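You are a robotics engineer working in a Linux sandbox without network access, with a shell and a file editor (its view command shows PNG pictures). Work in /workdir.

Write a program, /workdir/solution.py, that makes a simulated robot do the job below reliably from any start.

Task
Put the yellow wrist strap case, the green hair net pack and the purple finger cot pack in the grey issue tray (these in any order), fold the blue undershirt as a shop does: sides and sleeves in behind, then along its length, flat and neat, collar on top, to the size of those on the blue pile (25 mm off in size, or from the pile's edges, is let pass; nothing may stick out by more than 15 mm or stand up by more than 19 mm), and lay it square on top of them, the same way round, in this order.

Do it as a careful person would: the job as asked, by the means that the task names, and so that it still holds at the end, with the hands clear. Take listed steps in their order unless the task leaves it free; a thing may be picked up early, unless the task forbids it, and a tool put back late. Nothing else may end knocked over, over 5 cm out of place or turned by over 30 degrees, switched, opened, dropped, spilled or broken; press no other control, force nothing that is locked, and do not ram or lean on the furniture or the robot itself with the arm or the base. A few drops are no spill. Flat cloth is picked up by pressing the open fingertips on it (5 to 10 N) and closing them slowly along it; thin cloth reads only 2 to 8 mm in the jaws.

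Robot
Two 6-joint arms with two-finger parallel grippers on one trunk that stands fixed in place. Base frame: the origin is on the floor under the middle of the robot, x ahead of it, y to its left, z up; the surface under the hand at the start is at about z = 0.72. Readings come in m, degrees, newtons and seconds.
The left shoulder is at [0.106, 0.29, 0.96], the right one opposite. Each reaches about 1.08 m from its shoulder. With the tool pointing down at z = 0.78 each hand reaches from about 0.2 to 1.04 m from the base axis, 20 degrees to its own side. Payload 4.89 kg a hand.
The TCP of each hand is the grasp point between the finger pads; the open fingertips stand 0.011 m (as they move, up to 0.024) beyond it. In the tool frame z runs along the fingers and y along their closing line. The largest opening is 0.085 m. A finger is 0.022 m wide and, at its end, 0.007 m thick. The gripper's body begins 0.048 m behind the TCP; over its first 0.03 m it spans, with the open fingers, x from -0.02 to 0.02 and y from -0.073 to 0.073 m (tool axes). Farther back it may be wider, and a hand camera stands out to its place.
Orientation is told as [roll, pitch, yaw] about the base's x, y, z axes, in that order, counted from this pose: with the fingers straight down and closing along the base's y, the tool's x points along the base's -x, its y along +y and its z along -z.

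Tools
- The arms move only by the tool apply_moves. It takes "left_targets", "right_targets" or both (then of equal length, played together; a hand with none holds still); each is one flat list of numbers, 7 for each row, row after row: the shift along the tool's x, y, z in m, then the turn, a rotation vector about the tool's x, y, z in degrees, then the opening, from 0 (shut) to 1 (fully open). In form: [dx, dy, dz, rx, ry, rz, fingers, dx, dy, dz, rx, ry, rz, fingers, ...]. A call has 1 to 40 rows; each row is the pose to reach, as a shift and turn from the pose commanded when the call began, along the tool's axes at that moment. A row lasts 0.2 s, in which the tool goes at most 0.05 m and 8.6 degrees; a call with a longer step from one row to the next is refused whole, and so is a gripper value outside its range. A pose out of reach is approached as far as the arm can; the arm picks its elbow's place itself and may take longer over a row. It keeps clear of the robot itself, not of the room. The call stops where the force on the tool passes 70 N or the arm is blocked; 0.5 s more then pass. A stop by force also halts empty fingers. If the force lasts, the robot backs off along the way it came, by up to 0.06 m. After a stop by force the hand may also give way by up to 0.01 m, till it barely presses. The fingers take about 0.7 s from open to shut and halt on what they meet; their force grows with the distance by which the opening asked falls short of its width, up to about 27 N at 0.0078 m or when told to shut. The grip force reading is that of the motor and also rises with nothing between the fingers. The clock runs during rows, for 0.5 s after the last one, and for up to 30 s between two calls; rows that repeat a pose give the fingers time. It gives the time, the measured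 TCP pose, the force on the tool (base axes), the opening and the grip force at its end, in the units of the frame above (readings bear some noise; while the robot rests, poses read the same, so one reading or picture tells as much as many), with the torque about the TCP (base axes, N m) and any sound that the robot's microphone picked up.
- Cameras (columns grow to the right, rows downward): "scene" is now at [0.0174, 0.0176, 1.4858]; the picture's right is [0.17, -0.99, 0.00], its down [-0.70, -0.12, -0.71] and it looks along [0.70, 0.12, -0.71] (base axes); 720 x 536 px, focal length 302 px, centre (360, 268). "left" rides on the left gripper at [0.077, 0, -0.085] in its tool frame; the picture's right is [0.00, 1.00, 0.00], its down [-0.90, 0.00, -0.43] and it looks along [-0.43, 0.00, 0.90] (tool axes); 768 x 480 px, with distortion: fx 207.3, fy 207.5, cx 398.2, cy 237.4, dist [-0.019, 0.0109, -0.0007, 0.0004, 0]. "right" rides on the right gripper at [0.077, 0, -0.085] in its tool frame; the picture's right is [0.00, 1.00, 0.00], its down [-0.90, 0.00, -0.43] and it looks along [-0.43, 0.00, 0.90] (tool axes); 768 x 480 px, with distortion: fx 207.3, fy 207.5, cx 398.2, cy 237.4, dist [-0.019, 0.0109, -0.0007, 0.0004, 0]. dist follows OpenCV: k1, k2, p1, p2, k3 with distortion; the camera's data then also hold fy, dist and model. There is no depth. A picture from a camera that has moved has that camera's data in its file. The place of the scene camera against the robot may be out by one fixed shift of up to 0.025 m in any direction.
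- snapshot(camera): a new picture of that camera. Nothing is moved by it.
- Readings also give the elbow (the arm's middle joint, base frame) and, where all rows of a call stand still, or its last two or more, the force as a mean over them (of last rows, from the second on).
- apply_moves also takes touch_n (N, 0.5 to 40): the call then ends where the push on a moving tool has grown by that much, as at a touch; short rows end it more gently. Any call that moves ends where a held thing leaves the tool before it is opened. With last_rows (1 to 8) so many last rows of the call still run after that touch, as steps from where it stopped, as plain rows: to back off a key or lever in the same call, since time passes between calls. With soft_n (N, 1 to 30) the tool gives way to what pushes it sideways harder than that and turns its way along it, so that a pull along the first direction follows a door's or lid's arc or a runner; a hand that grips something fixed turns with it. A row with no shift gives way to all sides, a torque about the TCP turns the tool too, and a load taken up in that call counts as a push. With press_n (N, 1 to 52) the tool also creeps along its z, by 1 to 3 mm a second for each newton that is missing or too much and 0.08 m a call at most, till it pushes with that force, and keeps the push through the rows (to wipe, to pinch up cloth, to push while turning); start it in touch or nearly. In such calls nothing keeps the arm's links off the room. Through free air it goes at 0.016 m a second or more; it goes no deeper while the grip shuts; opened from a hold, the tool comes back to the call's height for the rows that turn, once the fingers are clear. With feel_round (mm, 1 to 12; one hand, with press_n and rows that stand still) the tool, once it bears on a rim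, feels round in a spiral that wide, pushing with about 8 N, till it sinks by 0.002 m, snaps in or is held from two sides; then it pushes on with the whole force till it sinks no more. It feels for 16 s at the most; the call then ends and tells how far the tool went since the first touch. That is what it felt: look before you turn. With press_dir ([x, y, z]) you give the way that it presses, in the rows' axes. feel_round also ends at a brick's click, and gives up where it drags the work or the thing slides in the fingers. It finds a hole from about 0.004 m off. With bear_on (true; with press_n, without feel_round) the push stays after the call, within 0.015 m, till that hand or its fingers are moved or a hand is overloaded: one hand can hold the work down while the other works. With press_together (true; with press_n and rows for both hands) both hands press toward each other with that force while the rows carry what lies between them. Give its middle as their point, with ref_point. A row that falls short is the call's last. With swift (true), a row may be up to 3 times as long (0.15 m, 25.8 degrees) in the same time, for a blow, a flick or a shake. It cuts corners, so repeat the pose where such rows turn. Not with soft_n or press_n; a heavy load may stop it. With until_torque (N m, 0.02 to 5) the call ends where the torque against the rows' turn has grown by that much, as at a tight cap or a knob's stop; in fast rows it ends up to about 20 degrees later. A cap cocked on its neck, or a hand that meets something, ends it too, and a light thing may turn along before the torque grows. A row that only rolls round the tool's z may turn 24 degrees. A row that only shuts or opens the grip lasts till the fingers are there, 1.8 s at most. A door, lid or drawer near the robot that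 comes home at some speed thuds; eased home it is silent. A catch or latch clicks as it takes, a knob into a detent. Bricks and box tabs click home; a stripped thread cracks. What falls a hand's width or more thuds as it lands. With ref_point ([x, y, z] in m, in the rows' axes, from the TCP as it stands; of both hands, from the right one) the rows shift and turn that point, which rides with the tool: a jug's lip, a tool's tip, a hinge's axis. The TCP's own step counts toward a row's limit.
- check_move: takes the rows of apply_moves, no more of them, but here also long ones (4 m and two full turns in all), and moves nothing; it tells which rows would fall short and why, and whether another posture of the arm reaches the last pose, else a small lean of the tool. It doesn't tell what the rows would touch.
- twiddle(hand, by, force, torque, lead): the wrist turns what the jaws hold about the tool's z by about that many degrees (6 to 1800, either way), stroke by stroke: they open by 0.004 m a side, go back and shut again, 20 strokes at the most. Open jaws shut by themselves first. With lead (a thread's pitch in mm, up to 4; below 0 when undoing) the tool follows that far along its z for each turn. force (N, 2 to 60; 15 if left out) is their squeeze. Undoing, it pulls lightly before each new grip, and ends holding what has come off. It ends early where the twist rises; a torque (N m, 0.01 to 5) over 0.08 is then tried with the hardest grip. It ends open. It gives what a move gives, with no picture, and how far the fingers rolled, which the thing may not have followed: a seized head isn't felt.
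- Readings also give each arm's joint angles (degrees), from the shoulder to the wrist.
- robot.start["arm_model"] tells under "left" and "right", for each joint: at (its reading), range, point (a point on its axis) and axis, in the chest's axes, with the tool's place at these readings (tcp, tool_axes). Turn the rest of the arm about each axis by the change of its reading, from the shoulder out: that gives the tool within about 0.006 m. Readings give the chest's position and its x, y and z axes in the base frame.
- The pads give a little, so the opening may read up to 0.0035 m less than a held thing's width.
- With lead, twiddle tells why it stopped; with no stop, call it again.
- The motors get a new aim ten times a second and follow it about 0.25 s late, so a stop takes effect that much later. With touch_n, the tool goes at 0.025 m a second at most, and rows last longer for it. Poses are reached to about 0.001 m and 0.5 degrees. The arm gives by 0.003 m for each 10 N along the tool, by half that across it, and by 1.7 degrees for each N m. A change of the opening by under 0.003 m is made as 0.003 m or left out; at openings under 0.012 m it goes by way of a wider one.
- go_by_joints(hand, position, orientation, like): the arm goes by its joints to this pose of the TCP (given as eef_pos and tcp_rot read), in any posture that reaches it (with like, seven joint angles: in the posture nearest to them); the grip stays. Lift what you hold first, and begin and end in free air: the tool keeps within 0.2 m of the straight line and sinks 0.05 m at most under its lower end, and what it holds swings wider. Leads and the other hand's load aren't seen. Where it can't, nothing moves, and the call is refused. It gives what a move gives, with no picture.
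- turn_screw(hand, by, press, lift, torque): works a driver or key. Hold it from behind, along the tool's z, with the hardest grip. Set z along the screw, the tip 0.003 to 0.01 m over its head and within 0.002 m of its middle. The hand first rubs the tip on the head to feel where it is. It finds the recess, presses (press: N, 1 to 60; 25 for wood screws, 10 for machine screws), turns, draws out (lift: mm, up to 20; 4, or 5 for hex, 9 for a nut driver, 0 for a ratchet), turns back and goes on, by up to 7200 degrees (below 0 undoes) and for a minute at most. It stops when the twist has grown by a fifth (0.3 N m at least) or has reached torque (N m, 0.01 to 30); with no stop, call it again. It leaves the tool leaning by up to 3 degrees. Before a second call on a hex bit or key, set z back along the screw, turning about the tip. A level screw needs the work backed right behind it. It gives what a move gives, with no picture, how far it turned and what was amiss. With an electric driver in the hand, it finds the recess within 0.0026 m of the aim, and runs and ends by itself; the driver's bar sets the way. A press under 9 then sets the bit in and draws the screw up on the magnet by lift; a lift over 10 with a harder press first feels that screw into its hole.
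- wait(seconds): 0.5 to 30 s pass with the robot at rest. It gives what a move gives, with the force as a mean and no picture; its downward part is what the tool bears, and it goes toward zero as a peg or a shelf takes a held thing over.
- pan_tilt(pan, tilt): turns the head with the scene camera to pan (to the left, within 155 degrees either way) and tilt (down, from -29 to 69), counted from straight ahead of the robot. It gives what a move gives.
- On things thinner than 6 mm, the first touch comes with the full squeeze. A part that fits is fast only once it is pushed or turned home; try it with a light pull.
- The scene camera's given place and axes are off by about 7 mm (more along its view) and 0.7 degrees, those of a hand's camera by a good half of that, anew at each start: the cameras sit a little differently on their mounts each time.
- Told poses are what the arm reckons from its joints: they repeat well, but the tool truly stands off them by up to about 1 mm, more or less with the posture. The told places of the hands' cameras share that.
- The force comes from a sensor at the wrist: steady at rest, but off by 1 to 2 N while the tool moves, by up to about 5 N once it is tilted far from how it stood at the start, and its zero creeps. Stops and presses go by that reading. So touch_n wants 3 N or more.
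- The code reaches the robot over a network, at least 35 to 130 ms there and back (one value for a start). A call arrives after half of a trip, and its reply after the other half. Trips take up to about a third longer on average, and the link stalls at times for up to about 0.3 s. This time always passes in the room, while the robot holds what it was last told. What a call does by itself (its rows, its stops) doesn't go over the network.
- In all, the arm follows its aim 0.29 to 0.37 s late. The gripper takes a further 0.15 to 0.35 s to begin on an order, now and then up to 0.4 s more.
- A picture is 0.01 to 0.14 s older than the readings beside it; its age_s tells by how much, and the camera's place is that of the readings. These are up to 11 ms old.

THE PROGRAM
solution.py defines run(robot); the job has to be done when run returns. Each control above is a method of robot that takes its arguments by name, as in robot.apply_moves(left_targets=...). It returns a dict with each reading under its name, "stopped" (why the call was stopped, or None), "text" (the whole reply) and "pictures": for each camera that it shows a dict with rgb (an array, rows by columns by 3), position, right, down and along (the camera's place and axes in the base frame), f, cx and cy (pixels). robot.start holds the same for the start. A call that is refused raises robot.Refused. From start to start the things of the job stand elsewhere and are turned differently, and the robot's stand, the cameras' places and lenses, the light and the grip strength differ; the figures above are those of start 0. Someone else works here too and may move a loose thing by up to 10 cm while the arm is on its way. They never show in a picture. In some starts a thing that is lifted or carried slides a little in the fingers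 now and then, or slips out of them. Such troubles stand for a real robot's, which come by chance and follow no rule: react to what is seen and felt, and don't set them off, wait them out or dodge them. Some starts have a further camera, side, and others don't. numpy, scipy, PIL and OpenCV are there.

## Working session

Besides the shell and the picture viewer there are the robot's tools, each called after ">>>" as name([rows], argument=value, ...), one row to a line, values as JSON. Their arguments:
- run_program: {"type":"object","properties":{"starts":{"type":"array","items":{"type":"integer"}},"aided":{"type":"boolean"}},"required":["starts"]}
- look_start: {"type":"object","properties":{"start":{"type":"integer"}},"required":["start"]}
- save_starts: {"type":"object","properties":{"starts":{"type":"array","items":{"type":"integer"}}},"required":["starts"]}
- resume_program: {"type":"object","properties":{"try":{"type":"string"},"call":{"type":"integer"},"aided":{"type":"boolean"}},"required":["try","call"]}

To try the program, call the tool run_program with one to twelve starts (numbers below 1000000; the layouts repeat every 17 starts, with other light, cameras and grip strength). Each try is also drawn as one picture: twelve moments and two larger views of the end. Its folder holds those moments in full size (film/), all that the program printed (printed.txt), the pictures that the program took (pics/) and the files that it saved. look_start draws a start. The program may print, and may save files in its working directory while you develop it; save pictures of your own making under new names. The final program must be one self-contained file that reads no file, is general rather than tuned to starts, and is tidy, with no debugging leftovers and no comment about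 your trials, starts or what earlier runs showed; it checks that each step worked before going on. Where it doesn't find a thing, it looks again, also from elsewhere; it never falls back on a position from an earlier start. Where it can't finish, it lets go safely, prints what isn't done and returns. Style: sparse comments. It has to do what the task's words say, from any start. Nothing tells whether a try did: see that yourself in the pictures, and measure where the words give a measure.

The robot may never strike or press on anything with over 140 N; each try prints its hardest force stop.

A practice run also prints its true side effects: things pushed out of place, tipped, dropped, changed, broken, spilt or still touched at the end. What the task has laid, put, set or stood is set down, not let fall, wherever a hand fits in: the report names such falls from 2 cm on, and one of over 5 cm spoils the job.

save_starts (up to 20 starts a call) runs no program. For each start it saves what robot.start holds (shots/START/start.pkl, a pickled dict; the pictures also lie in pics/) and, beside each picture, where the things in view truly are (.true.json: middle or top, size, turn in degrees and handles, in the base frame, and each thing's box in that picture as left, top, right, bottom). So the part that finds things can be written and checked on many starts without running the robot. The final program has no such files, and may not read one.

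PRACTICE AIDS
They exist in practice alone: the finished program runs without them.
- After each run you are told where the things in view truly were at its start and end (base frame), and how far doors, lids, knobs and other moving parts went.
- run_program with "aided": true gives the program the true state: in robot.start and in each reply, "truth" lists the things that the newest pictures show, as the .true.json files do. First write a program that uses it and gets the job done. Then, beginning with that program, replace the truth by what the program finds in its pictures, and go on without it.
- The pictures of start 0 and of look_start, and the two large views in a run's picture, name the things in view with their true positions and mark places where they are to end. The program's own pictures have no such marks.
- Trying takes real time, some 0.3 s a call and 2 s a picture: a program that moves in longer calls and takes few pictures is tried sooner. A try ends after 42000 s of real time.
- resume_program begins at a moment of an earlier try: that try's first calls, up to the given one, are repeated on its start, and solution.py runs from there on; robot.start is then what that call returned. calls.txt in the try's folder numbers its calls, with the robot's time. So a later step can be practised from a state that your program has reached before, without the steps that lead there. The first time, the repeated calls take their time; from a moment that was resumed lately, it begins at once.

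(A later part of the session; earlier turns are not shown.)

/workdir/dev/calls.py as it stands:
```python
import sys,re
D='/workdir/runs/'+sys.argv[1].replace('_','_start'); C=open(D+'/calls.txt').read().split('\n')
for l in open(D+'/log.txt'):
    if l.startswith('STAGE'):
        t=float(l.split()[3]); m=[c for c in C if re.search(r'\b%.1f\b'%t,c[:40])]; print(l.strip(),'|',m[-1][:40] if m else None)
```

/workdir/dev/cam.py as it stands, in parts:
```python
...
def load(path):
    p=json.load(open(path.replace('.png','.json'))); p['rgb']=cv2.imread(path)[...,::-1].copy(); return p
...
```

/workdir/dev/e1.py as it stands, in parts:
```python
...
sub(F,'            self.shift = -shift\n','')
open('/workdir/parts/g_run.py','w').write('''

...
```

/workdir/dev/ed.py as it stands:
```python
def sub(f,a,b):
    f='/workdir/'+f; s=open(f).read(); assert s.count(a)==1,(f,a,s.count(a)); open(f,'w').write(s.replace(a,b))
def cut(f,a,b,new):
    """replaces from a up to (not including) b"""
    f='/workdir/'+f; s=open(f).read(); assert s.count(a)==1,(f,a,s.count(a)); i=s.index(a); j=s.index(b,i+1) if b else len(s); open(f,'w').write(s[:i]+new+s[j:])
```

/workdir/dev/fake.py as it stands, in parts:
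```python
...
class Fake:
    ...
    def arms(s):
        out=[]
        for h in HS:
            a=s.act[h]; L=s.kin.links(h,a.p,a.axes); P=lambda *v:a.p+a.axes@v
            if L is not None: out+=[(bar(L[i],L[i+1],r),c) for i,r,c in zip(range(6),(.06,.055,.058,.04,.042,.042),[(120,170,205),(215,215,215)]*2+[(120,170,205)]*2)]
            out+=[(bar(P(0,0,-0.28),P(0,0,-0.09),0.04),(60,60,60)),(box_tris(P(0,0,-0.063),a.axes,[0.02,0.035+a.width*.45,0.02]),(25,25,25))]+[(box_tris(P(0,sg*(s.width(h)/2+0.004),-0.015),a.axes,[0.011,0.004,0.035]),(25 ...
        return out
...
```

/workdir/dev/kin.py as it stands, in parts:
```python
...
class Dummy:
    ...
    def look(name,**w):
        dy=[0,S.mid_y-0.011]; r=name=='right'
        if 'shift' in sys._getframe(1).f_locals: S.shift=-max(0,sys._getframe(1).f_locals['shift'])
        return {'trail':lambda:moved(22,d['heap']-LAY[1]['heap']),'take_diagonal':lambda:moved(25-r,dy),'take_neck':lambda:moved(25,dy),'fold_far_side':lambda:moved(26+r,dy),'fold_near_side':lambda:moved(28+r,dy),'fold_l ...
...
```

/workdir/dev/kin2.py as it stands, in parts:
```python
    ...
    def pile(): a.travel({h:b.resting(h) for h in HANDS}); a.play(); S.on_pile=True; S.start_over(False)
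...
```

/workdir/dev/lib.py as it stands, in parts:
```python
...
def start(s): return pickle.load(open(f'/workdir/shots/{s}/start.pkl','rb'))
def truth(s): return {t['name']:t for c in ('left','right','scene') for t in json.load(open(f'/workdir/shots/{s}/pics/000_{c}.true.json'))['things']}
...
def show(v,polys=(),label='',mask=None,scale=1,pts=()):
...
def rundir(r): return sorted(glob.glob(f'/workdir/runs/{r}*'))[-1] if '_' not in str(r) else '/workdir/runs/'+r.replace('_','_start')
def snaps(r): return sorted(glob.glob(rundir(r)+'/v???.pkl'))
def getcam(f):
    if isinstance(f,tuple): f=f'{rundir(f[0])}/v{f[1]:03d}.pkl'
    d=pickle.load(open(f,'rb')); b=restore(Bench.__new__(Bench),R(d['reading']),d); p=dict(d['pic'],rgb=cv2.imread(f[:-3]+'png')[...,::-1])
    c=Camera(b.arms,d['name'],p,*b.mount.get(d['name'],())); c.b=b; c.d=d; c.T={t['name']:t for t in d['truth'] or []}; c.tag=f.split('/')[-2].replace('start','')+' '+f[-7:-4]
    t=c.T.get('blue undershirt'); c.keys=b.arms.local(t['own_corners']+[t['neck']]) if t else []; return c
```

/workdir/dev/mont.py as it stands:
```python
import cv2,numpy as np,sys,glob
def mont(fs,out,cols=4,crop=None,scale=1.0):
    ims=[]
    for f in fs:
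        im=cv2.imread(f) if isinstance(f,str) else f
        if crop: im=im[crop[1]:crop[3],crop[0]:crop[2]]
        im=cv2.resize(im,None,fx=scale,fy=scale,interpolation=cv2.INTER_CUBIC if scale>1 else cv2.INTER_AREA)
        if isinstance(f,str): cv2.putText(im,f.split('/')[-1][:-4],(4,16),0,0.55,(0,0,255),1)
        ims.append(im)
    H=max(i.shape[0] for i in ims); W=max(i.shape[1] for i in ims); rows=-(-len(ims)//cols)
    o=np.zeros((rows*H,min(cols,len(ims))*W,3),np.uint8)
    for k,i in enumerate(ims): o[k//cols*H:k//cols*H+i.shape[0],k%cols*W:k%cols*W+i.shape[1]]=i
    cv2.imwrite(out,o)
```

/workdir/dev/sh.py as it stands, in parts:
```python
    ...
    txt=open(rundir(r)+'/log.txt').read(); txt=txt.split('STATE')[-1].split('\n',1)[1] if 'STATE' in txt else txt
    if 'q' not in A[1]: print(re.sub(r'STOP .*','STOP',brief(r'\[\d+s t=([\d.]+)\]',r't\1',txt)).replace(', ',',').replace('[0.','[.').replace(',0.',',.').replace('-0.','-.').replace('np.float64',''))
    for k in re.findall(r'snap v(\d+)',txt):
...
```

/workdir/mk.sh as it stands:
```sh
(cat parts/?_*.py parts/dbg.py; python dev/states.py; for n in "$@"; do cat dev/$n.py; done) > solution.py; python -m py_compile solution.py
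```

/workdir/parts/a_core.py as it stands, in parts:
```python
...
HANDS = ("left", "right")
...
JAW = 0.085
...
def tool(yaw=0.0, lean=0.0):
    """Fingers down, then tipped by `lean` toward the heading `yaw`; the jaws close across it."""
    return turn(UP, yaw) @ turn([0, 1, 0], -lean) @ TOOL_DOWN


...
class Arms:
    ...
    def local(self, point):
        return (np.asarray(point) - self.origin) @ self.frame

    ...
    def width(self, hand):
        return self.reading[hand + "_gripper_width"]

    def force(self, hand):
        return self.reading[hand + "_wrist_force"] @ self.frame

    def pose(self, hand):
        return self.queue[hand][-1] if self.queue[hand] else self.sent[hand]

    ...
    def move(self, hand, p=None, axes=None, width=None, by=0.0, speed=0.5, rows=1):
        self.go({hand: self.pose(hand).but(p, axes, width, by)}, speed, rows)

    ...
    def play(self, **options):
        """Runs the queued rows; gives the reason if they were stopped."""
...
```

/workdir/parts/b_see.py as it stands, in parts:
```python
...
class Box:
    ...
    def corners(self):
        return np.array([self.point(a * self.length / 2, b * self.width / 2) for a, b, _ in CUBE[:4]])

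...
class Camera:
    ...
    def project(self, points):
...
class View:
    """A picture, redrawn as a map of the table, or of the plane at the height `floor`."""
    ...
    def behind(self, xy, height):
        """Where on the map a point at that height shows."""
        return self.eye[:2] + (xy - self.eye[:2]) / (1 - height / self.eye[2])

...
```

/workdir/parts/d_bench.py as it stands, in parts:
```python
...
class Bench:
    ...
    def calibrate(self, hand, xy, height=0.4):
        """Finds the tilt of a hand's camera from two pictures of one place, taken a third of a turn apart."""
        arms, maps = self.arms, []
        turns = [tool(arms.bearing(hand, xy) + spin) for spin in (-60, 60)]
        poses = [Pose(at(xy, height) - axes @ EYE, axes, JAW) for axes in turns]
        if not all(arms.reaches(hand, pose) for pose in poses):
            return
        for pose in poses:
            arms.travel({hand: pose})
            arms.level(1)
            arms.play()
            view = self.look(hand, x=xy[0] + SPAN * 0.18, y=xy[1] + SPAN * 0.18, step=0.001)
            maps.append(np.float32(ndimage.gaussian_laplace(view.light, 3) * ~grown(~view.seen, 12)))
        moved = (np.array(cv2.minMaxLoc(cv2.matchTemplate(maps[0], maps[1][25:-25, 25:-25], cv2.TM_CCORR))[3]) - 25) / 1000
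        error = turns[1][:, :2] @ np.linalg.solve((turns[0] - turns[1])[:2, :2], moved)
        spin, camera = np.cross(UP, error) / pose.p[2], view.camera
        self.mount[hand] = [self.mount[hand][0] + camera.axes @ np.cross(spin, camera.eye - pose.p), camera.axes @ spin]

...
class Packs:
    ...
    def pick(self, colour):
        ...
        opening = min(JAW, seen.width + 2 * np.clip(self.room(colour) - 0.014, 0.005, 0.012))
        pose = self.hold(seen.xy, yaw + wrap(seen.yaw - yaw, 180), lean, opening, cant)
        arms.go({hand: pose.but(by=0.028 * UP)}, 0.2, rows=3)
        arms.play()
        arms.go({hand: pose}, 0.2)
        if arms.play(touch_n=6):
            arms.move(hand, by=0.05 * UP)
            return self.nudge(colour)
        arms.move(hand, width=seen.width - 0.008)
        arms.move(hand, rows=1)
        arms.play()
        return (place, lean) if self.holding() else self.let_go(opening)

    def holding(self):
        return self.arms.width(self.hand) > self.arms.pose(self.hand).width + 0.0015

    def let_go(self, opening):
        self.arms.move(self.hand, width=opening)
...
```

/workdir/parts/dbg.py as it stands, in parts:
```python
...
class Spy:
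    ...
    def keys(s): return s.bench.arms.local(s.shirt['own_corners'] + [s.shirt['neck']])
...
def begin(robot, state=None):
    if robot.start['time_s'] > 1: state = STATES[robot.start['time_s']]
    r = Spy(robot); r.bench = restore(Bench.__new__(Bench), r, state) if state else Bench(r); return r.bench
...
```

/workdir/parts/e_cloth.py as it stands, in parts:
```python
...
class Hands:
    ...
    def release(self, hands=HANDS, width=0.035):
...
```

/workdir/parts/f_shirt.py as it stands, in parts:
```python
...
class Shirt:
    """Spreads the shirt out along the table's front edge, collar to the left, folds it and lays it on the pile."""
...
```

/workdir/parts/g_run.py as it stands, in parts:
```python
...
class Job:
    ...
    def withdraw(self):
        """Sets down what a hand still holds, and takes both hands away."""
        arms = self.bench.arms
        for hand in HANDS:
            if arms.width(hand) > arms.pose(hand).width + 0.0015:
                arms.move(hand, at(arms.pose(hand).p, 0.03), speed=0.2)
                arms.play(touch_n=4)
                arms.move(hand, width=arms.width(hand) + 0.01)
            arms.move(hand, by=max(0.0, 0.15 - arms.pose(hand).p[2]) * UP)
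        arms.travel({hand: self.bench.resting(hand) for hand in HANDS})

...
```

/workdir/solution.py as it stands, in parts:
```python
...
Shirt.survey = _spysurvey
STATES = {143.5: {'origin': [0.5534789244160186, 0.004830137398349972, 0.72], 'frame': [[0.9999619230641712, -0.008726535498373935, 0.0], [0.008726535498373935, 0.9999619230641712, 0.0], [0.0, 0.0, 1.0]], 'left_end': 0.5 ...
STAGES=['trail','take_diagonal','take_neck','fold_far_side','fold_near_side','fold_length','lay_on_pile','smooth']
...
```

```bash
cd /workdir/dev; python - <<'E'
from lib import *
import os,re
for r in sorted(glob.glob('/workdir/runs/*')):
    out=[];last=None
    for f in sorted(glob.glob(r+'/v???.pkl')):
        try: q=pickle.load(open(f,'rb'))['reading']
        except Exception: continue
        if 0.02<q['left_gripper_width']<0.055 and q['left_finger_force']>3 and q['time_s']!=last: out.append((q['left_gripper_width'],q['left_finger_force'])); last=q['time_s']
    if out: print(r[-11:],sorted(out))
print({k:(t['size']) for k,t in truth(0).items() if 'pack' in k or 'case' in k})
E
sed -n 26,42p ../runs/049_start36/calls.txt | cut -c1-200; for r in 049_start34 049_start37 049_start39 041_start17 041_start29 040_start35 040_start41; do echo $r $(grep -A1 "touch_n=6" ../runs/$r/log.txt | grep -o "w0[.0-9]*"); done
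```

```text
/015_start1 [(0.032, 20.0), (0.0419, 19.4), (0.0479, 28.9)]
015_start21 [(0.0333, 21.6), (0.0424, 23.9), (0.0481, 32.4)]
036_start18 [(0.0312, 22.6), (0.0409, 21.5), (0.0481, 36.1)]
037_start18 [(0.0312, 22.2), (0.0409, 21.7), (0.0481, 35.8)]
037_start38 [(0.0326, 19.1), (0.0333, 19.2), (0.0333, 19.3), (0.0429, 18.8), (0.0432, 15.7), (0.0432, 16.2), (0.0432, 17.9), (0.0432, 17.9), (0.048, 34.3)]
038_start18 [(0.0312, 22.6), (0.0409, 21.4), (0.0481, 36.3)]
038_start38 [(0.0326, 19.0), (0.0326, 19.2), (0.0326, 19.3), (0.0326, 19.5), (0.0326, 19.9), (0.0432, 16.2)]
039_start24 [(0.0324, 22.2), (0.0423, 23.2), (0.0481, 42.2)]
039_start38 [(0.0326, 19.9), (0.0432, 18.0), (0.048, 34.3)]
040_start35 [(0.0331, 21.1), (0.0432, 21.1), (0.048, 22.2)]
040_start41 [(0.0331, 24.2), (0.0428, 23.6), (0.048, 34.5)]
041_start17 [(0.0312, 24.4), (0.0408, 22.0), (0.048, 38.5)]
041_start29 [(0.0333, 23.0), (0.0431, 22.5), (0.0481, 34.8)]
049_start34 [(0.0331, 15.0), (0.0433, 15.0), (0.0479, 23.2)]
049_start36 [(0.0292, 20.1), (0.0407, 22.7), (0.0481, 31.1)]
049_start37 [(0.0321, 21.9), (0.0424, 27.5), (0.0463, 22.2), (0.048, 34.3)]
049_start39 [(0.0324, 25.5), (0.0424, 27.0), (0.048, 25.9)]
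{'yellow wrist strap case': [0.08, 0.048, 0.026], 'green hair net pack': [0.084, 0.044, 0.03], 'purple finger cot pack': [0.076, 0.034, 0.03]}
26 24.1 s apply_moves
27 25.9 s apply_moves
28 28.3 s apply_moves
29 29.9 s apply_moves
30 31.8 s apply_moves
31 33.5 s apply_moves
32 33.5 s snapshot
33 35.0 s apply_moves
34 35.0 s snapshot
35 37.1 s apply_moves
36 37.1 s snapshot
37 38.5 s apply_moves
38 40.3 s apply_moves
39 42.4 s apply_moves
40 46.0 s apply_moves
41 46.1 s snapshot
42 46.2 s snapshot
049_start34 w0.0699 w0.0479 w0.068 w0.0433 w0.0585 w0.0331
049_start37 w0.068 w0.0424 w0.0575 w0.0321 w0.0573 w0.0468 w0.07 w0.048
049_start39 w0.0592 w0.0324 w0.0688 w0.0424 w0.0704 w0.048
041_start17 w0.0693 w0.048 w0.0693 w0.0125 w0.0853 w0.07 w0.048 w0.0685 w0.0408 w0.058 w0.0312
041_start29 w0.0593 w0.0333 w0.0705 w0.0481 w0.0692 w0.0431
040_start35 w0.0583 w0.0331 w0.0672 w0.0432 w0.0684 w0.048
040_start41 w0.0592 w0.0331 w0.0644 w0.048 w0.0684 w0.0428
```

```bash
cd /workdir/dev; python - <<'E'
from lib import *
ims=[]
for k in (14,17,19,21,36):
    c=getcam(('049_36',k)); t=[t for n,t in c.T.items() if 'purple' in n][0]; p=c.b.arms.local(t.get('centre',t.get('middle',t.get('position',None)) ) if 0 else [v for kk,v in t.items() if isinstance(v,list) and len(v)==3][0]); print(k,c.name,{a:b for a,b in t.items() if a!='box'})
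    u=c.project(p); ims.append(cv2.resize(cv2.getRectSubPix(np.ascontiguousarray(c.picture['rgb'][...,::-1]),(150,150),tuple(u.tolist())),None,fx=2,fy=2))
mont(ims,'/workdir/v/a.png',5,scale=1)
E
```

```text
14 left {'name': 'purple finger cot pack', 'centre': [0.646, 0.31, 0.735], 'size': [0.076, 0.034, 0.03], 'yaw': -74.0, 'tilt': 0, 'foot_top_z': [0.72, 0.75]}
17 left {'name': 'purple finger cot pack', 'centre': [0.646, 0.31, 0.735], 'size': [0.076, 0.034, 0.03], 'yaw': -75.0, 'tilt': 0, 'foot_top_z': [0.72, 0.75]}
19 left {'name': 'purple finger cot pack', 'centre': [0.977, 0.422, 0.781], 'size': [0.076, 0.034, 0.03], 'yaw': 3.0, 'tilt': 0, 'foot_top_z': [0.766, 0.796]}
21 left {'name': 'purple finger cot pack', 'centre': [0.977, 0.422, 0.739], 'size': [0.076, 0.034, 0.03], 'yaw': 3.0, 'tilt': 0, 'foot_top_z': [0.724, 0.754]}
36 left {'name': 'purple finger cot pack', 'centre': [1.211, 0.443, 0.739], 'size': [0.076, 0.034, 0.03], 'yaw': -1.0, 'tilt': 0, 'foot_top_z': [0.724, 0.754]}
```

```bash
cd /workdir/dev; python - <<'E'
from ed import *
sub('parts/d_bench.py','seen.width - 0.008','seen.width - 0.004')
sub('parts/d_bench.py','''    def holding(self):
        return self.arms.width(self.hand) > self.arms.pose(self.hand).width + 0.0015

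''','')
sub('parts/d_bench.py','if self.holding() else','if arms.squeezes(hand) else')
sub('parts/d_bench.py','''            arms.play()
            if not self.holding():
''','''            if arms.play() or not arms.squeezes(hand):
''')
sub('parts/a_core.py','''    def force(self, hand):''','''    def squeezes(self, hand):
        return self.reading[hand + "_finger_force"] > 4 and self.width(hand) > self.pose(hand).width + 0.0003

    def force(self, hand):''')
sub('parts/g_run.py','arms.width(hand) > arms.pose(hand).width + 0.0015','arms.squeezes(hand)')
sub('dev/sh.py',"    if 'q' not in A[1]:","    if '1' in A[1]: txt=txt[:txt.index('TROUBLE')+150]\n    if '2' in A[1]: txt=txt[txt.index('TROUBLE'):]\n    if 'q' not in A[1]:")
E
python sh.py 049_36 'h' 6 0.55 | grep -v "^  snap" | cut -c1-135 | tail -64
```

```text
#78 t183.1 6 |l [.159,.205,.29] F[.0,.1,-.5] w0.0848 |r [.432,-.192,.183] F[.4,1.1,-2.0] w0.0027 
#79 t185.6 8 |l [.187,.321,.025] F[.0,-.4,3.6] w0.0353 |r [.432,-.192,.183] F[.5,.2,-1.6] w0.0027 
#80 t186.5 1 |l [.187,.322,.025] F[-.8,.2,6.6] w0.0357 
#81 t192.2 1 |l [.188,.321,.026] F[1.4,.6,7.6] w0.0053 
#82 t197.0 16 |l [.119,.333,.524] F[.2,-.3,-.6] w0.0023 |r [.117,-.198,.623] F[-.3,.9,-1.4] w0.0027 
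#83 t200.8 3 touch_n=3 |l [.12,.403,.511] F[.8,-1.6,-1.8] w0.0023 |r [.118,-.268,.637] F[.0,1.8,-1.8] w0.0027 STOP
#84 t205.6 20 |l [.35,.47,.084] F[.6,1.0,1.2] w0.0023 |r [.451,-.19,.135] F[-.1,2.0,-2.0] w0.0027 
#85 t208.1 6 |l [.325,.46,.141] F[.1,.9,-.5] w0.0357 |r [.44,-.187,.141] F[.2,.3,-1.6] w0.0349 
STAGE fold_far_side t 208.1 None
#86 t210.1 6 |l [.184,.375,.33] F[-.3,.6,-1.3] w0.0853 |r [.44,-.187,.141] F[-.2,.4,-1.8] w0.0349 
#88 t214.6 9 |l [.214,.44,.024] F[-1.4,-.1,5.5] w0.05 |r [.217,-.157,.018] F[-.7,.5,4.8] w0.0708 
#89 t215.5 1 |l [.214,.44,.024] F[-1.5,-.2,7.1] w0.05 |r [.217,-.157,.018] F[-1.3,.5,7.8] w0.0712 
#90 t218.2 3 |l [.215,.44,.027] F[1.7,.1,5.6] w0.0036 |r [.218,-.157,.026] F[-.9,.0,5.8] w0.0044 
#91 t221.4 8 |l [.15,.333,.544] F[.4,-1.1,-1.5] w0.0036 |r [.149,-.289,.544] F[.4,1.9,-1.4] w0.0044 
#92 t222.8 1 touch_n=3 |l [.149,.341,.544] F[.4,-2.6,-1.8] w0.0036 |r [.15,-.296,.544] F[.4,2.9,-1.6] w0.0044 STOP
#93 t228.9 21 |l [.436,.467,.093] F[.7,.4,-1.4] w0.0036 |r [.432,-.143,.093] F[.3,.8,-2.0] w0.0044 
#94 t231.8 8 |l [.453,.462,.15] F[-.4,1.4,.2] w0.0357 |r [.458,-.124,.155] F[.8,1.2,-2.1] w0.0353 
STAGE fold_near_side t 231.8 None
#95 t233.7 6 |l [.186,.374,.33] F[-.1,.1,-.8] w0.0853 |r [.458,-.123,.155] F[.5,.3,-2.6] w0.0353 
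#97 t240.6 16 |l [.034,.367,.024] F[.8,.5,.1] w0.0027 |r [.175,-.15,.093] F[.4,-.1,-.8] w0.0473 
#98 t244.7 17 |l [.048,.364,.034] F[.1,.1,-.8] w0.0023 |r [.184,-.144,.024] F[1.3,.8,-2.7] w0.0027 
#99 t250.6 25 |l [.23,.37,.046] F[.1,-2.2,-.5] w0.0023 |r [.137,-.136,.043] F[.4,1.9,-.6] w0.0027 
#100 t252.5 4 |l [.252,.365,.128] F[-.9,-1.0,-1.5] w0.0357 |r [.163,-.141,.124] F[.2,1.3,-.3] w0.0349 
STAGE fold_length t 252.5 None
#101 t254.4 6 |l [.125,.394,.33] F[-.1,1.0,-1.0] w0.0853 |r [.162,-.14,.124] F[.8,.9,-.4] w0.0349 
#103 t261.8 17 |l [.066,-.133,.026] F[-.7,.0,3.5] w0.0036 |r [.294,-.137,.095] F[.5,.4,-.5] w0.0521 
#104 t265.9 17 |l [.065,-.119,.035] F[-.5,-.4,.7] w0.0032 |r [.295,-.125,.027] F[1.4,1.3,1.0] w0.0032 
#105 t271.4 24 |l [.044,-.158,.315] F[.0,-.1,-.9] w0.0032 |r [.275,-.162,.315] F[-.3,.1,-.2] w0.0032 
#106 t274.9 12 |l [.054,.21,.046] F[-.1,.4,-1.6] w0.0032 |r [.269,.184,.048] F[-.3,.4,-1.2] w0.0032 
#107 t276.8 4 |l [.05,.238,.124] F[.4,-.2,-1.1] w0.0353 |r [.247,.188,.131] F[-.3,.8,-2.1] w0.0353 
STAGE lay_on_pile t 276.8 [[.0322,.2188],[.3066,.2047]]
#110 t285.5 19 |l [.285,.187,.027] F[.5,.8,2.3] w0.0071 |r [.049,.21,.099] F[-.7,.4,-.3] w0.0556 
#111 t290.2 17 |l [.283,.173,.036] F[.2,.0,.1] w0.0067 |r [.051,.197,.028] F[-.9,.6,.3] w0.0036 
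#112 t295.7 22 |l [.283,.173,.036] F[-.1,-.3,-.9] w0.0067 |r [.053,.185,.028] F[-1.2,1.1,.4] w0.0044 
#113 t301.3 22 |l [.283,.173,.036] F[.3,-.1,-.4] w0.0067 |r [.043,.175,.029] F[-1.1,1.0,3.6] w0.0048 
TROUBLE Trouble hem and shoulders do not come up together fold_and_lay:1583 g:1713 attempt:1045 lay_on_pile:1466
#114 t306.2 18 |l [.054,.376,.33] F[.0,-.5,-1.1] w0.0853 |r [.18,.088,.771] F[.7,3.1,-3.9] w0.004 
#115 t311.1 19 |l [.054,.376,.33] F[.8,-.2,-1.8] w0.0853 |r [.199,-.136,.164] F[.1,.4,-.9] w0.0353 
STAGE trail t 311.1 None
#118 t317.9 9 |l [.246,.126,.027] F[.1,.3,2.3] w0.0357 |r [.046,-.519,.331] F[.2,.0,-1.2] w0.0853 
#119 t318.7 1 |l [.246,.126,.026] F[-.2,-.2,4.3] w0.0357 
#120 t319.6 1 |l [.246,.126,.026] F[-.9,.2,5.5] w0.0357 
#121 t325.3 1 |l [.246,.125,.027] F[-.5,.7,7.9] w0.0063 
#122 t328.2 11 |l [.182,-.047,.774] F[-.3,1.4,-1.4] w0.004 |r [.047,-.519,.33] F[.1,-.7,-1.1] w0.0853 
#123 t331.7 14 |l [.192,.462,.233] F[-.2,.1,-.9] w0.004 |r [.047,-.519,.331] F[-.1,.2,-1.5] w0.0853 
STAGE take_diagonal t 331.7 None
#124 t334.3 5 |l [.192,.462,.233] F[.0,-.4,-.3] w0.004 |r [.16,-.077,.29] F[-.4,.5,-.9] w0.0853 
#125 t339.1 15 |l [.192,.462,.233] F[-.9,.2,-1.0] w0.004 |r [.054,.052,.024] F[1.2,1.0,-2.1] w0.0027 
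#126 t342.7 13 |l [.12,.332,.544] F[-.1,-.9,-2.0] w0.004 |r [.119,-.248,.544] F[-.2,1.5,-1.4] w0.0027 
#127 t344.9 3 touch_n=3 |l [.12,.363,.544] F[-.9,-3.4,-.7] w0.004 |r [.12,-.279,.544] F[-.2,3.0,-1.7] w0.0027 STOP
#128 t349.7 20 |l [.436,.467,.184] F[1.0,-1.0,-.3] w0.004 |r [.432,-.152,.183] F[-.1,1.7,-.5] w0.0027 
#129 t352.3 7 |l [.416,.375,.184] F[-.4,.4,-.1] w0.0349 |r [.432,-.152,.183] F[.0,.4,-2.0] w0.0027 
STAGE take_neck t 352.3 None
#130 t354.3 6 |l [.159,.205,.29] F[.3,.2,-1.0] w0.0853 |r [.432,-.152,.183] F[-.2,.6,-1.9] w0.0027 
TROUBLE Trouble no sleeve lies spread out g:1713 attempt:1045 take_neck:1350 sleeve:635
#131 t357.4 11 |l [.054,.376,.331] F[.2,-.2,-.4] w0.0853 |r [.18,.09,.771] F[1.3,3.1,-5.0] w0.0027 
#132 t362.3 19 |l [.054,.376,.331] F[.4,-.8,-.2] w0.0853 |r [.2,-.136,.165] F[-.3,.7,-.9] w0.0349 
#133 t364.0 5 |l [.466,.451,.265] F[.7,1.4,.3] w0.0853 |r [.2,-.136,.164] F[-.2,.3,-.8] w0.0349 
#134 t365.4 3 |l [.54,.411,.068] F[-.2,.9,-.1] w0.0283 |r [.2,-.136,.164] F[.5,-.1,-.2] w0.0349 
#135 t367.3 1 touch_n=5 |l [.54,.411,.039] F[.4,.9,1.4] w0.0283 
#136 t368.6 1 |l [.54,.411,.038] F[.5,-.2,.3] w0.0032 
#137 t372.5 14 |l [.308,.384,.099] F[-.4,1.2,.2] w0.0279 
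#138 t373.8 3 |l [.302,.438,.248] F[.3,.4,-.7] w0.0853 |r [.2,-.135,.164] F[.1,.0,-.3] w0.0349 
```

View /workdir/v/a.png

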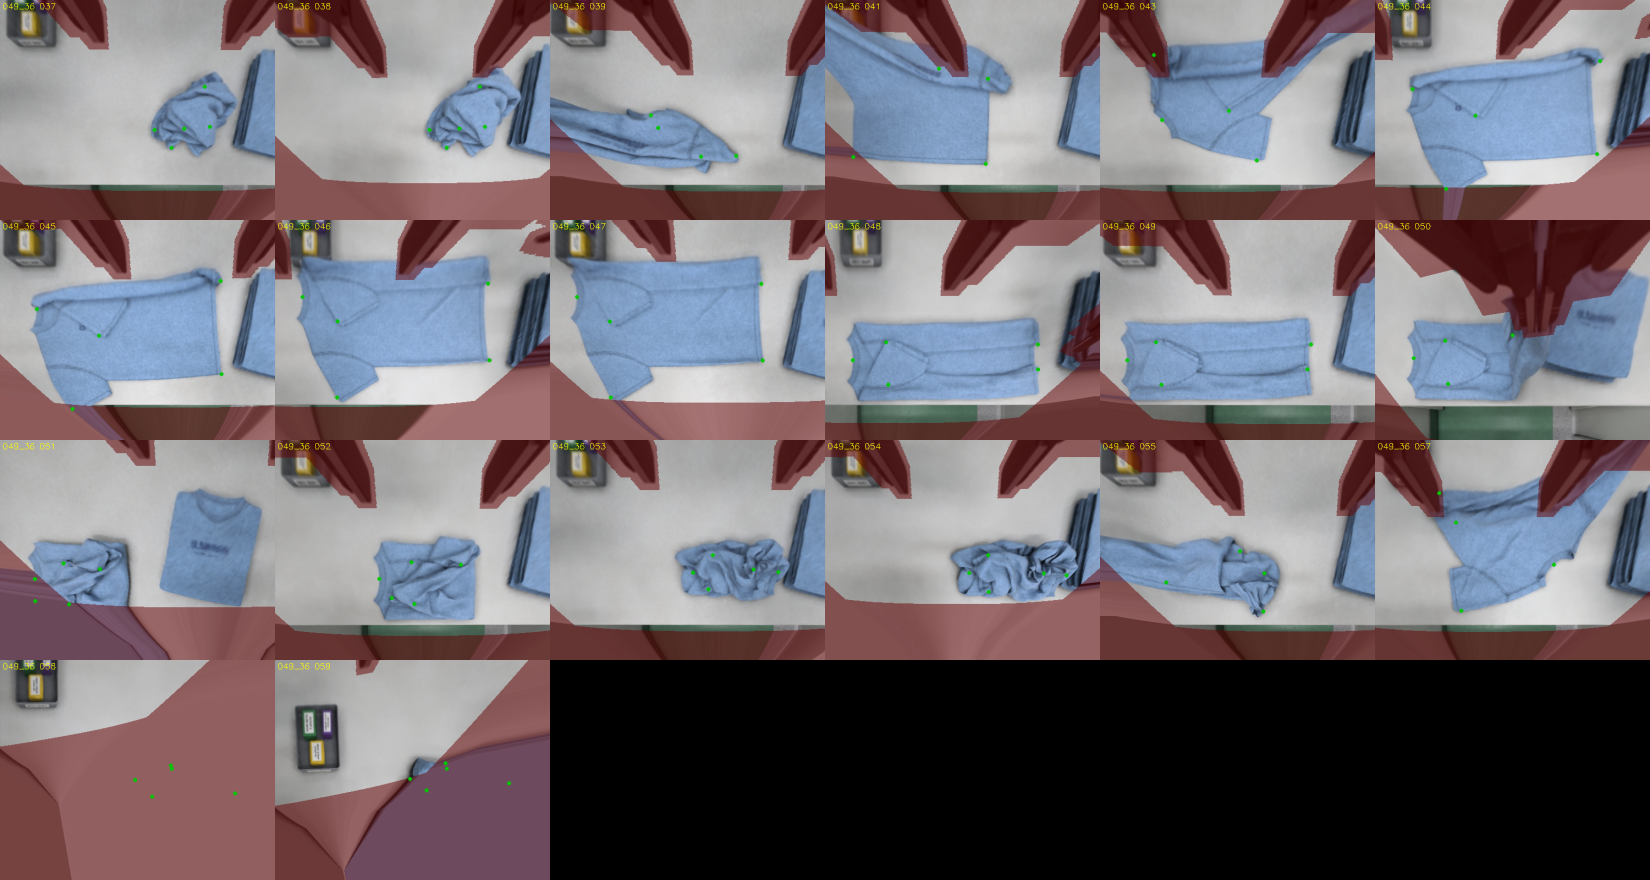

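```bash
cd /workdir/dev; cat > cmp.py <<'E'
"""cmp.py runs: spread, strip and packet of each run"""
from lib import *
import re
ims=[]
for r in sys.argv[1].split(','):
    txt=open(rundir(r)+'/log.txt').read()
    for st,i in (('fold_near_side',0),('fold_length',0),('fold_length',1),('lay_on_pile',1)):
        k=re.findall(r'snap v(\d+)',txt.split('STAGE '+st)[1]) if 'STAGE '+st in txt else []
        if len(k)<=i: ims.append(np.zeros((9,9,3),np.uint8)); continue
        c=getcam((r,int(k[i]))); y=c.b.pile.corners()[:,1].max(); n=c.keys[4] if len(c.keys) else [0.16,y+0.45]
        if st=='lay_on_pile': v=View(c,x=(n[0]-0.19,n[0]+0.19),y=(n[1]-0.42,n[1]+0.08),step=0.00125,floor=0.012)
        elif i: v=View(c,x=(-0.02,0.36),y=(y,y+0.5),step=0.00125,floor=0.006)
        else: v=View(c,x=(-0.05,0.55),y=(y,y+0.8))
        ims.append(show(v,[],c.tag,pts=[v.behind(p[:2],p[2]-c.eye[2]+v.eye[2]) for p in c.keys]))
mont(ims,'/workdir/v/b.png',4,scale=0.9)
E
python cmp.py 049_34,049_36,049_37,049_39
```

```text
(no output)
```

View /workdir/v/b.png

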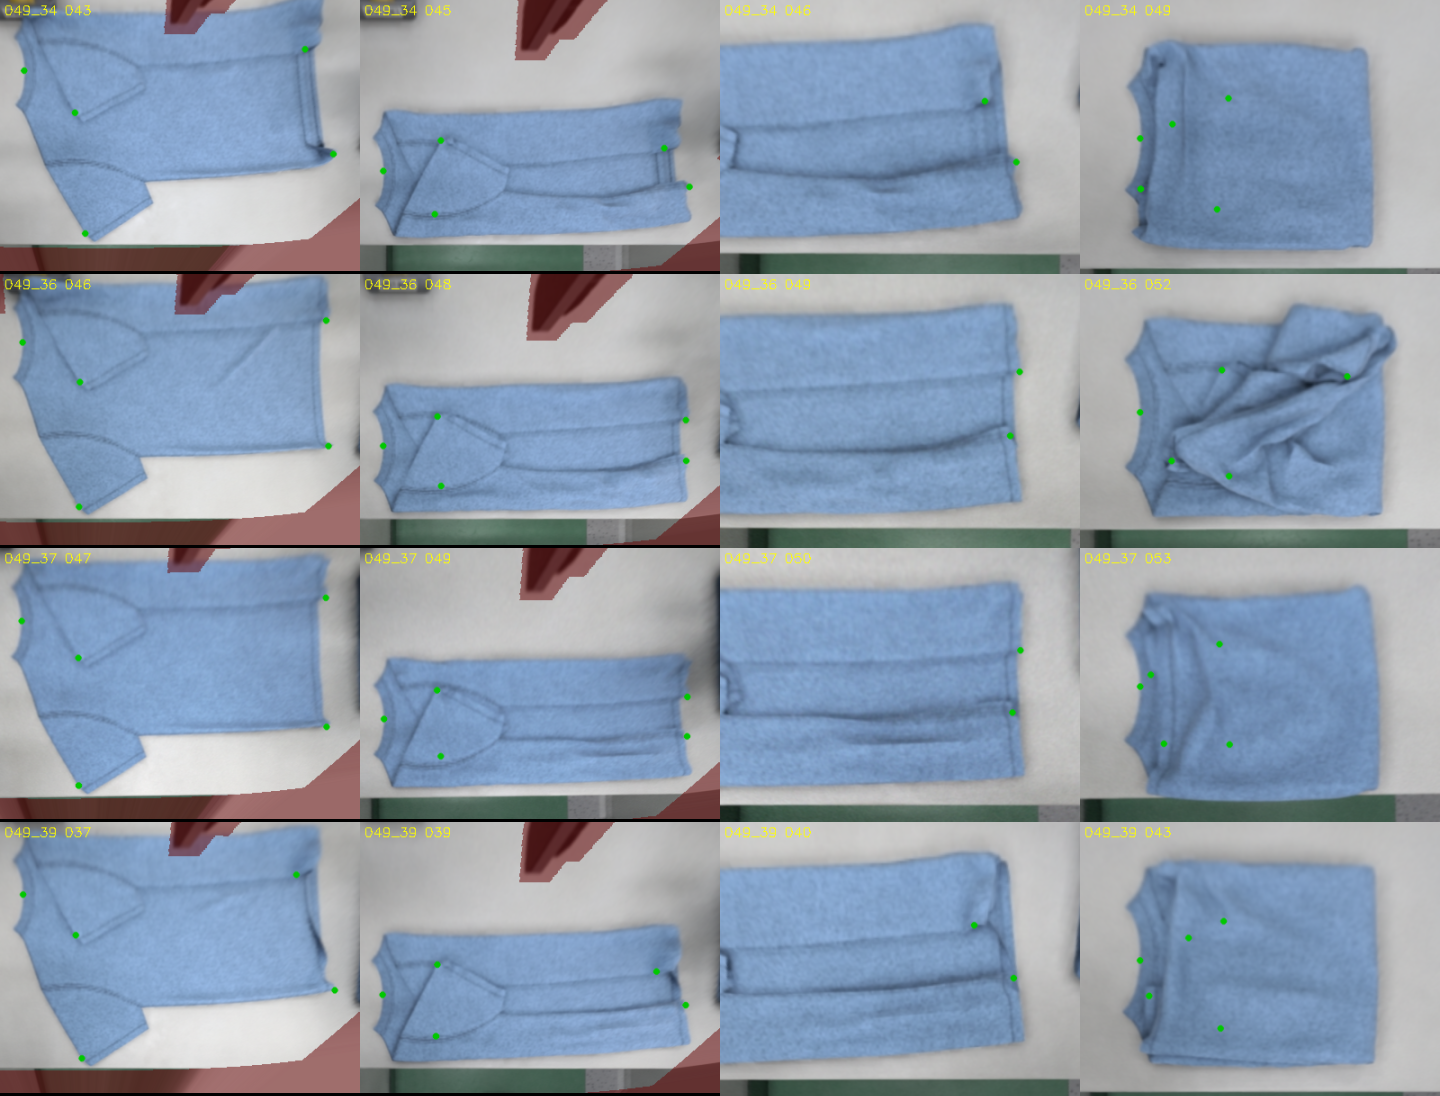

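```bash
cd /workdir/dev; for r in 049_start34 049_start37 049_start39 041_start29; do echo $r; grep -m1 -B3 -A22 "STAGE lay_on_pile" ../runs/$r/log.txt | sed '/STAGE smooth/,$d' | grep -v "w0.08.*w0.08" | sed 's/\[[0-9]*s t=/t/; s/0\././g; s/, /,/g' | cut -c1-150; done; ls ../runs/049_start36/film
```

```text
049_start34
  snap v047 left [[.201,-.173,.264],[.092,-.211,.301],[.245,.025,.02],[.092,.047,.006],[.195,.157,.002]] top 1.033
#94 t238.4] 10 |l [.077,.146,.045] F[.3,-.9,-1.5] w.003 |r [.283,.121,.051] F[.7,.6,.3] w.0053 
#95 t24.6] 4 |l [.073,.175,.122] F[.2,-.8,-1.8] w.0353 |r [.266,.13,.136] F[1.4,1.0,-.7] w.0353 
STAGE lay_on_pile t 24.6 [[.0493,.1548],[.3225,.1359]]
  snap v048 right [[.21,.118,.012],[.12,.162,.012],[.245,.04,.014],[.092,.057,.005],[.193,.167,.002]] top .766
  snap v049 left [[.21,.118,.012],[.12,.162,.012],[.245,.04,.014],[.092,.057,.005],[.193,.167,.002]] top .766
#98 t25.6] 19 |l [.3,.12,.029] F[-.1,1.0,5.2] w.011 |r [.068,.151,.099] F[.9,1.5,.1] w.0619 
#99 t254.8] 17 |l [.299,.105,.038] F[-1.1,-.7,5.5] w.0106 |r [.07,.134,.031] F[2.2,2.9,5.0] w.0072 
#100 t26.8] 25 |l [.055,-.175,.397] F[-.2,-2.3,-1.5] w.0103 |r [-.008,-.377,.399] F[-.1,2.6,-1.2] w.0065 
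#101 t263.9] 11 |l [.312,-.26,.101] F[.1,-2.7,-.4] w.0103 |r [.271,-.465,.108] F[-1.7,.7,.3] w.0061 
#102 t267.9] 12 |l [.292,-.236,.176] F[.8,-1.3,-1.1] w.0353 |r [.39,-.643,.101] F[.4,3.2,-.4] w.0061 
#103 t27.6] 8 |l [.292,-.236,.177] F[1.0,-1.5,-1.2] w.0353 |r [.396,-.663,.168] F[2.2,3.2,-1.4] w.03 
049_start37
  snap v051 left [[.19,-.231,.305],[.096,-.197,.285],[.209,.012,.02],[.072,.003,.005],[.155,.132,.002]] top 1.039
#98 t246.8] 11 |l [.041,.11,.047] F[-1.0,.7,2.7] w.0032 |r [.243,.105,.047] F[-1.7,-1.7,-1.1] w.0032 
#99 t249.1] 4 |l [.036,.138,.124] F[-1.6,.6,2.4] w.0351 |r [.232,.124,.13] F[-1.3,-1.1,-1.0] w.0351 
STAGE lay_on_pile t 249.1 [[.0079,.1195],[.283,.1178]]
  snap v052 right [[.172,.122,.004],[.075,.103,.005],[.211,.023,.014],[.073,.01,.005],[.156,.138,.002]] top .767
  snap v053 left [[.172,.122,.004],[.075,.103,.005],[.211,.023,.014],[.073,.01,.005],[.156,.138,.002]] top .767
#102 t258.9] 19 |l [.262,.099,.029] F[.1,1.4,8.1] w.0071 |r [.026,.113,.097] F[-.5,-.5,-1.0] w.0556 
#103 t263.0] 17 |l [.262,.083,.037] F[-1.1,-.2,5.2] w.0069 |r [.025,.1,.028] F[-.2,.4,4.2] w.0076 
#104 t269.1] 26 |l [.004,-.337,.407] F[.0,-1.7,1.1] w.0069 |r [.012,-.56,.406] F[-.7,2.0,-1.5] w.0064 
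#105 t272.4] 11 |l [.292,-.328,.101] F[-1.5,-.8,2.2] w.0069 |r [.312,-.551,.106] F[-.1,.6,-.3] w.0064 
#106 t275.9] 11 |l [.277,-.299,.175] F[-1.4,1.0,2.9] w.0349 |r [.461,-.656,.102] F[-2.9,.4,.5] w.0064 
#107 t278.7] 8 |l [.277,-.299,.175] F[-1.1,.9,2.5] w.0349 |r [.492,-.661,.186] F[-.5,-.6,-2.1] w.03 
049_start39
  snap v041 left [[.191,-.17,.255],[.11,-.169,.304],[.244,.085,.018],[.095,.096,.005],[.194,.21,.002]] top 1.028
#83 t217.1] 11 |l [.081,.2,.045] F[-.5,.6,2.2] w.0036 |r [.279,.177,.049] F[-.8,-.3,.8] w.0052 
#84 t219.2] 4 |l [.077,.229,.123] F[-.5,.9,1.5] w.0348 |r [.264,.191,.134] F[-.7,-.3,.2] w.0352 
STAGE lay_on_pile t 219.2 [[.0467,.2072],[.3246,.1905]]
  snap v042 right [[.216,.144,.024],[.141,.204,.005],[.244,.098,.011],[.095,.103,.005],[.192,.218,.002]] top .767
  snap v043 left [[.216,.144,.024],[.141,.204,.005],[.244,.098,.011],[.095,.103,.005],[.192,.218,.002]] top .767
#87 t228.6] 19 |l [.302,.177,.028] F[.1,2.1,8.4] w.0088 |r [.061,.202,.099] F[-.5,-.5,1.0] w.0572 
#88 t233.4] 17 |l [.301,.162,.037] F[-.6,-.5,5.2] w.0084 |r [.059,.187,.029] F[-1.7,-1.1,4.0] w.0048 
#89 t239.1] 22 |l [.301,.162,.037] F[-.3,-.4,5.7] w.0084 |r [.058,.176,.029] F[-.4,.1,3.7] w.0076 
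#90 t245.1] 26 |l [.113,-.258,.397] F[.1,-1.9,-.5] w.0084 |r [.079,-.484,.399] F[.3,4.5,-1.3] w.0064 
#91 t248.3] 11 |l [.385,-.286,.101] F[-2.9,.2,6.9] w.0084 |r [.372,-.513,.109] F[.9,2.1,.1] w.006 
#92 t251.7] 7 |l [.367,-.26,.172] F[-.1,.4,1.4] w.0356 |r [.378,-.54,.103] F[.7,1.7,.7] w.0064 
#93 t254.3] 8 |l [.367,-.26,.172] F[-.1,.4,1.6] w.0356 |r [.416,-.561,.191] F[.3,1.7,.2] w.0296 
041_start29
  snap v037 left [[.182,-.217,.313],[.101,-.192,.269],[.221,.016,.018],[.074,.015,.005],[.17,.131,.002]] top 1.036
#84 t216.4] 11 |l [.05,.117,.046] F[1.0,1.3,2.2] w.0029 |r [.254,.11,.05] F[-.4,-.6,.7] w.0036 
#85 t218.7] 4 |l [.045,.145,.124] F[.9,1.5,1.6] w.0348 |r [.24,.128,.132] F[-.1,-.2,-.2] w.0348 
STAGE lay_on_pile t 218.7 [[.0179,.124],[.2969,.1216]]
  snap v038 right [[.182,.126,.007],[.1,.095,.007],[.222,.032,.013],[.076,.028,.005],[.171,.143,.002]] top .76
  snap v039 left [[.182,.126,.007],[.1,.095,.007],[.222,.032,.013],[.076,.028,.005],[.171,.143,.002]] top .76
#88 t228.3] 19 |l [.275,.105,.029] F[.4,2.4,7.9] w.008 |r [.036,.118,.099] F[-.3,-.4,.2] w.0532 
#89 t232.4] 17 |l [.274,.09,.038] F[.6,-.7,4.3] w.0076 |r [.035,.106,.03] F[-.5,1.3,5.4] w.008 
#90 t236.8] 17 |l [.268,-.187,.316] F[.2,.3,-.2] w.0076 |r [.031,-.193,.318] F[.1,.4,-.9] w.0076 
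#91 t241.3] 26 |l [.023,-.458,.318] F[5.7,-6.6,.3] w.0076 |r [.107,-.69,.323] F[-4.3,7.4,-.3] w.008 STOP  row 19 (right hand): the arm was blocked; th
FAIL run:1392 run:1423 chain:1419 lay_on_pile:1342 check:1113 _spyplay:1398 play:283 call:1378 RuntimeError: stopped in row 19 (right hand): the arm w
00_0s.png
01_19s.png
02_40s.png
03_65s.png
04_88s.png
05_114s.png
06_146s.png
07_177s.png
08_208s.png
09_266s.png
10_332s.png
11_379s.png
```

```bash
cd /workdir; grep -n -E " (271.4|274.9|276.8) s" runs/049_start36/calls.txt; python dev/calls.py 049_34;  python dev/calls.py 049_37; cat > dev/states.py <<'E'
import glob,os,re
want=re.search(r'RUNS=(.*)',open('/workdir/dev/m2.py').read()); S={}
for r,ts in (eval(want.group(1)) if want else {}).items():
    for l in open('/workdir/runs/'+r.replace('_','_start')+'/log.txt'):
        if l.startswith('STATE'): S.update({t:eval(l[6:]) for t in ts})
print('STATES =',S)
E
python - <<'E'
import sys; sys.path.insert(0,'dev')
from ed import *
sub('parts/dbg.py',"STATES[robot.start['time_s']]","STATES[min(STATES, key=lambda t: abs(t - robot.start['time_s']))]")
E
cat > dev/m2.py <<'E'
@logged
def run(robot):
    s=Shirt(begin(robot)); a=s.arms; b=s.bench
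    for n in HANDS: b.look(n)
    s.hands.release(); a.play()
    for n in HANDS+('scene',): b.look(n)
    a.move('left',by=np.array([-0.05,0.05,0.0]),axes=tool(-20,50),width=JAW); a.play(); b.look('left')
    a.move('right',width=JAW); a.play()
    for n in HANDS: b.look(n)
RUNS={'049_36':[274.9]}
E
sh mk.sh m0 m2
```

```text
154:154 271.4 s apply_moves
155:155 271.4 s snapshot
156:156 274.9 s apply_moves
157:157 276.8 s apply_moves
STAGE trail t 115.3 None | 88 115.3 s apply_moves
STAGE take_diagonal t 132.6 None | 97 132.6 s apply_moves
STAGE take_neck t 153.4 None | 105 153.4 s apply_moves
STAGE fold_far_side t 174.0 None | 114 174.0 s apply_moves
STAGE fold_near_side t 195.4 None | 124 195.4 s apply_moves
STAGE fold_length t 216.6 None | 132 216.6 s apply_moves
STAGE lay_on_pile t 240.6 [[0.0493, 0.1548], [0.3225, 0.1359]] | 142 240.6 s apply_moves
STAGE smooth t 270.6 None | 152 270.6 s apply_moves
STAGE trail t 124.0 None | 96 124.0 s apply_moves
STAGE take_diagonal t 139.2 None | 105 139.2 s apply_moves
STAGE take_neck t 158.9 None | 113 158.9 s apply_moves
STAGE fold_far_side t 182.6 None | 121 182.6 s apply_moves
STAGE fold_near_side t 205.1 None | 132 205.1 s apply_moves
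STAGE fold_length t 225.6 None | 140 225.6 s apply_moves
STAGE lay_on_pile t 249.1 [[0.0079, 0.1195], [0.283, 0.1178]] | 150 249.1 s apply_moves
STAGE smooth t 278.7 None | 160 278.7 s apply_moves
STAGE take_off_pile t 310.1 None | 178 310.1 s apply_moves
STAGE trail t 327.5 None | 184 327.5 s apply_moves
STAGE trail t 344.6 None | 193 344.6 s apply_moves
STAGE take_diagonal t 362.2 None | 203 362.2 s apply_moves
STAGE take_neck t 383.9 None | 211 383.9 s apply_moves
STAGE fold_far_side t 406.7 None | 219 406.7 s apply_moves
STAGE fold_near_side t 431.6 None | 232 431.6 s apply_moves
STAGE fold_length t 452.7 None | 240 452.7 s apply_moves
```

>>> resume_program(try="049_start36", call=156, aided=true)

```text
start 36: the program ran to its end; ended at 281 s after 11 calls; force stops 0; side effects: us cots broken; undershirt is still touched; picture: runs/050_start36/film.png
truly, at the start (base frame, m): yellow wrist strap case middle [0.819, 0.256, 0.733], turned -126.0 degrees; tray top [0.928, 0.452, 0.724], turned -87.0 degrees; green hair net pack middle [0.721, 0.367, 0.735], turned -79.0 degrees; purple finger cot pack middle [0.646, 0.31, 0.735], turned -74.0 degrees; blue undershirt middle [0.804, -0.087, 0.759], its own corners (two of the hem, then the upper outer ends) [[0.696, -0.01, 0.722], [0.765, -0.056, 0.722], [0.772, -0.149, 0.721], [0.761, 0.052, 0.721]], the middle of its top edge [0.917, -0.13, 0.722], 14% lying open
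truly, at the end (base frame, m): yellow wrist strap case middle [1.118, 0.481, 0.737], turned -180.0 degrees; tray top [1.163, 0.476, 0.724], turned -90.0 degrees; green hair net pack middle [1.21, 0.502, 0.739], turned 0.0 degrees; purple finger cot pack middle [1.211, 0.443, 0.739], turned -1.0 degrees; blue undershirt middle [0.716, 0.054, 0.735], its own corners (two of the hem, then the upper outer ends) [[0.76, 0.175, 0.77], [0.627, 0.189, 0.733], [0.783, 0.117, 0.73], [0.638, 0.107, 0.725]], the middle of its top edge [0.728, 0.234, 0.722], 27% lying open
wall 23:21:45
```

```bash
cd /workdir/dev; cat ../runs/050_start36/log.txt | cut -c1-200; python - <<'E'
from lib import *
mont([cv2.imread(f[:-3]+'png') for f in snaps('050_36')],'/workdir/v/a.png',3,scale=0.65)
E
```

```text
  snap v001 left [[0.24, 0.185, 0.024], [0.073, 0.189, 0.016], [0.229, 0.117, 0.01], [0.084, 0.107, 0.005], [0.174, 0.234, 0.002]] top 0.77
  snap v002 right [[0.24, 0.185, 0.024], [0.073, 0.189, 0.016], [0.229, 0.117, 0.01], [0.084, 0.107, 0.005], [0.174, 0.234, 0.002]] top 0.77
#1 [30s t=277.5] 4 |l [0.05,0.238,0.124] F[-0.2,0.6,-1.3] w0.0353 |r [0.247,0.188,0.131] F[-0.1,0.3,-1.4] w0.0353 
  snap v003 left [[0.217, 0.187, 0.044], [0.073, 0.189, 0.013], [0.229, 0.117, 0.01], [0.084, 0.107, 0.005], [0.174, 0.234, 0.002]] top 0.848
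  snap v004 right [[0.217, 0.187, 0.044], [0.073, 0.189, 0.013], [0.229, 0.117, 0.01], [0.084, 0.107, 0.005], [0.174, 0.234, 0.002]] top 0.848
  snap v005 scene [[0.217, 0.187, 0.044], [0.073, 0.189, 0.013], [0.229, 0.117, 0.01], [0.084, 0.107, 0.005], [0.174, 0.234, 0.002]] top 0.848
#2 [49s t=279.3] 3 |l [0.001,0.289,0.124] F[0.0,1.2,-0.2] w0.0853 
  snap v006 left [[0.217, 0.187, 0.044], [0.073, 0.189, 0.013], [0.229, 0.117, 0.01], [0.084, 0.107, 0.005], [0.174, 0.234, 0.002]] top 0.848
#3 [65s t=281.1] 1 |r [0.247,0.188,0.131] F[0.2,0.7,-2.3] w0.0853 
  snap v007 left [[0.206, 0.175, 0.05], [0.073, 0.189, 0.013], [0.229, 0.117, 0.01], [0.084, 0.107, 0.005], [0.174, 0.234, 0.002]] top 0.857
  snap v008 right [[0.206, 0.175, 0.05], [0.073, 0.189, 0.013], [0.229, 0.117, 0.01], [0.084, 0.107, 0.005], [0.174, 0.234, 0.002]] top 0.857
```

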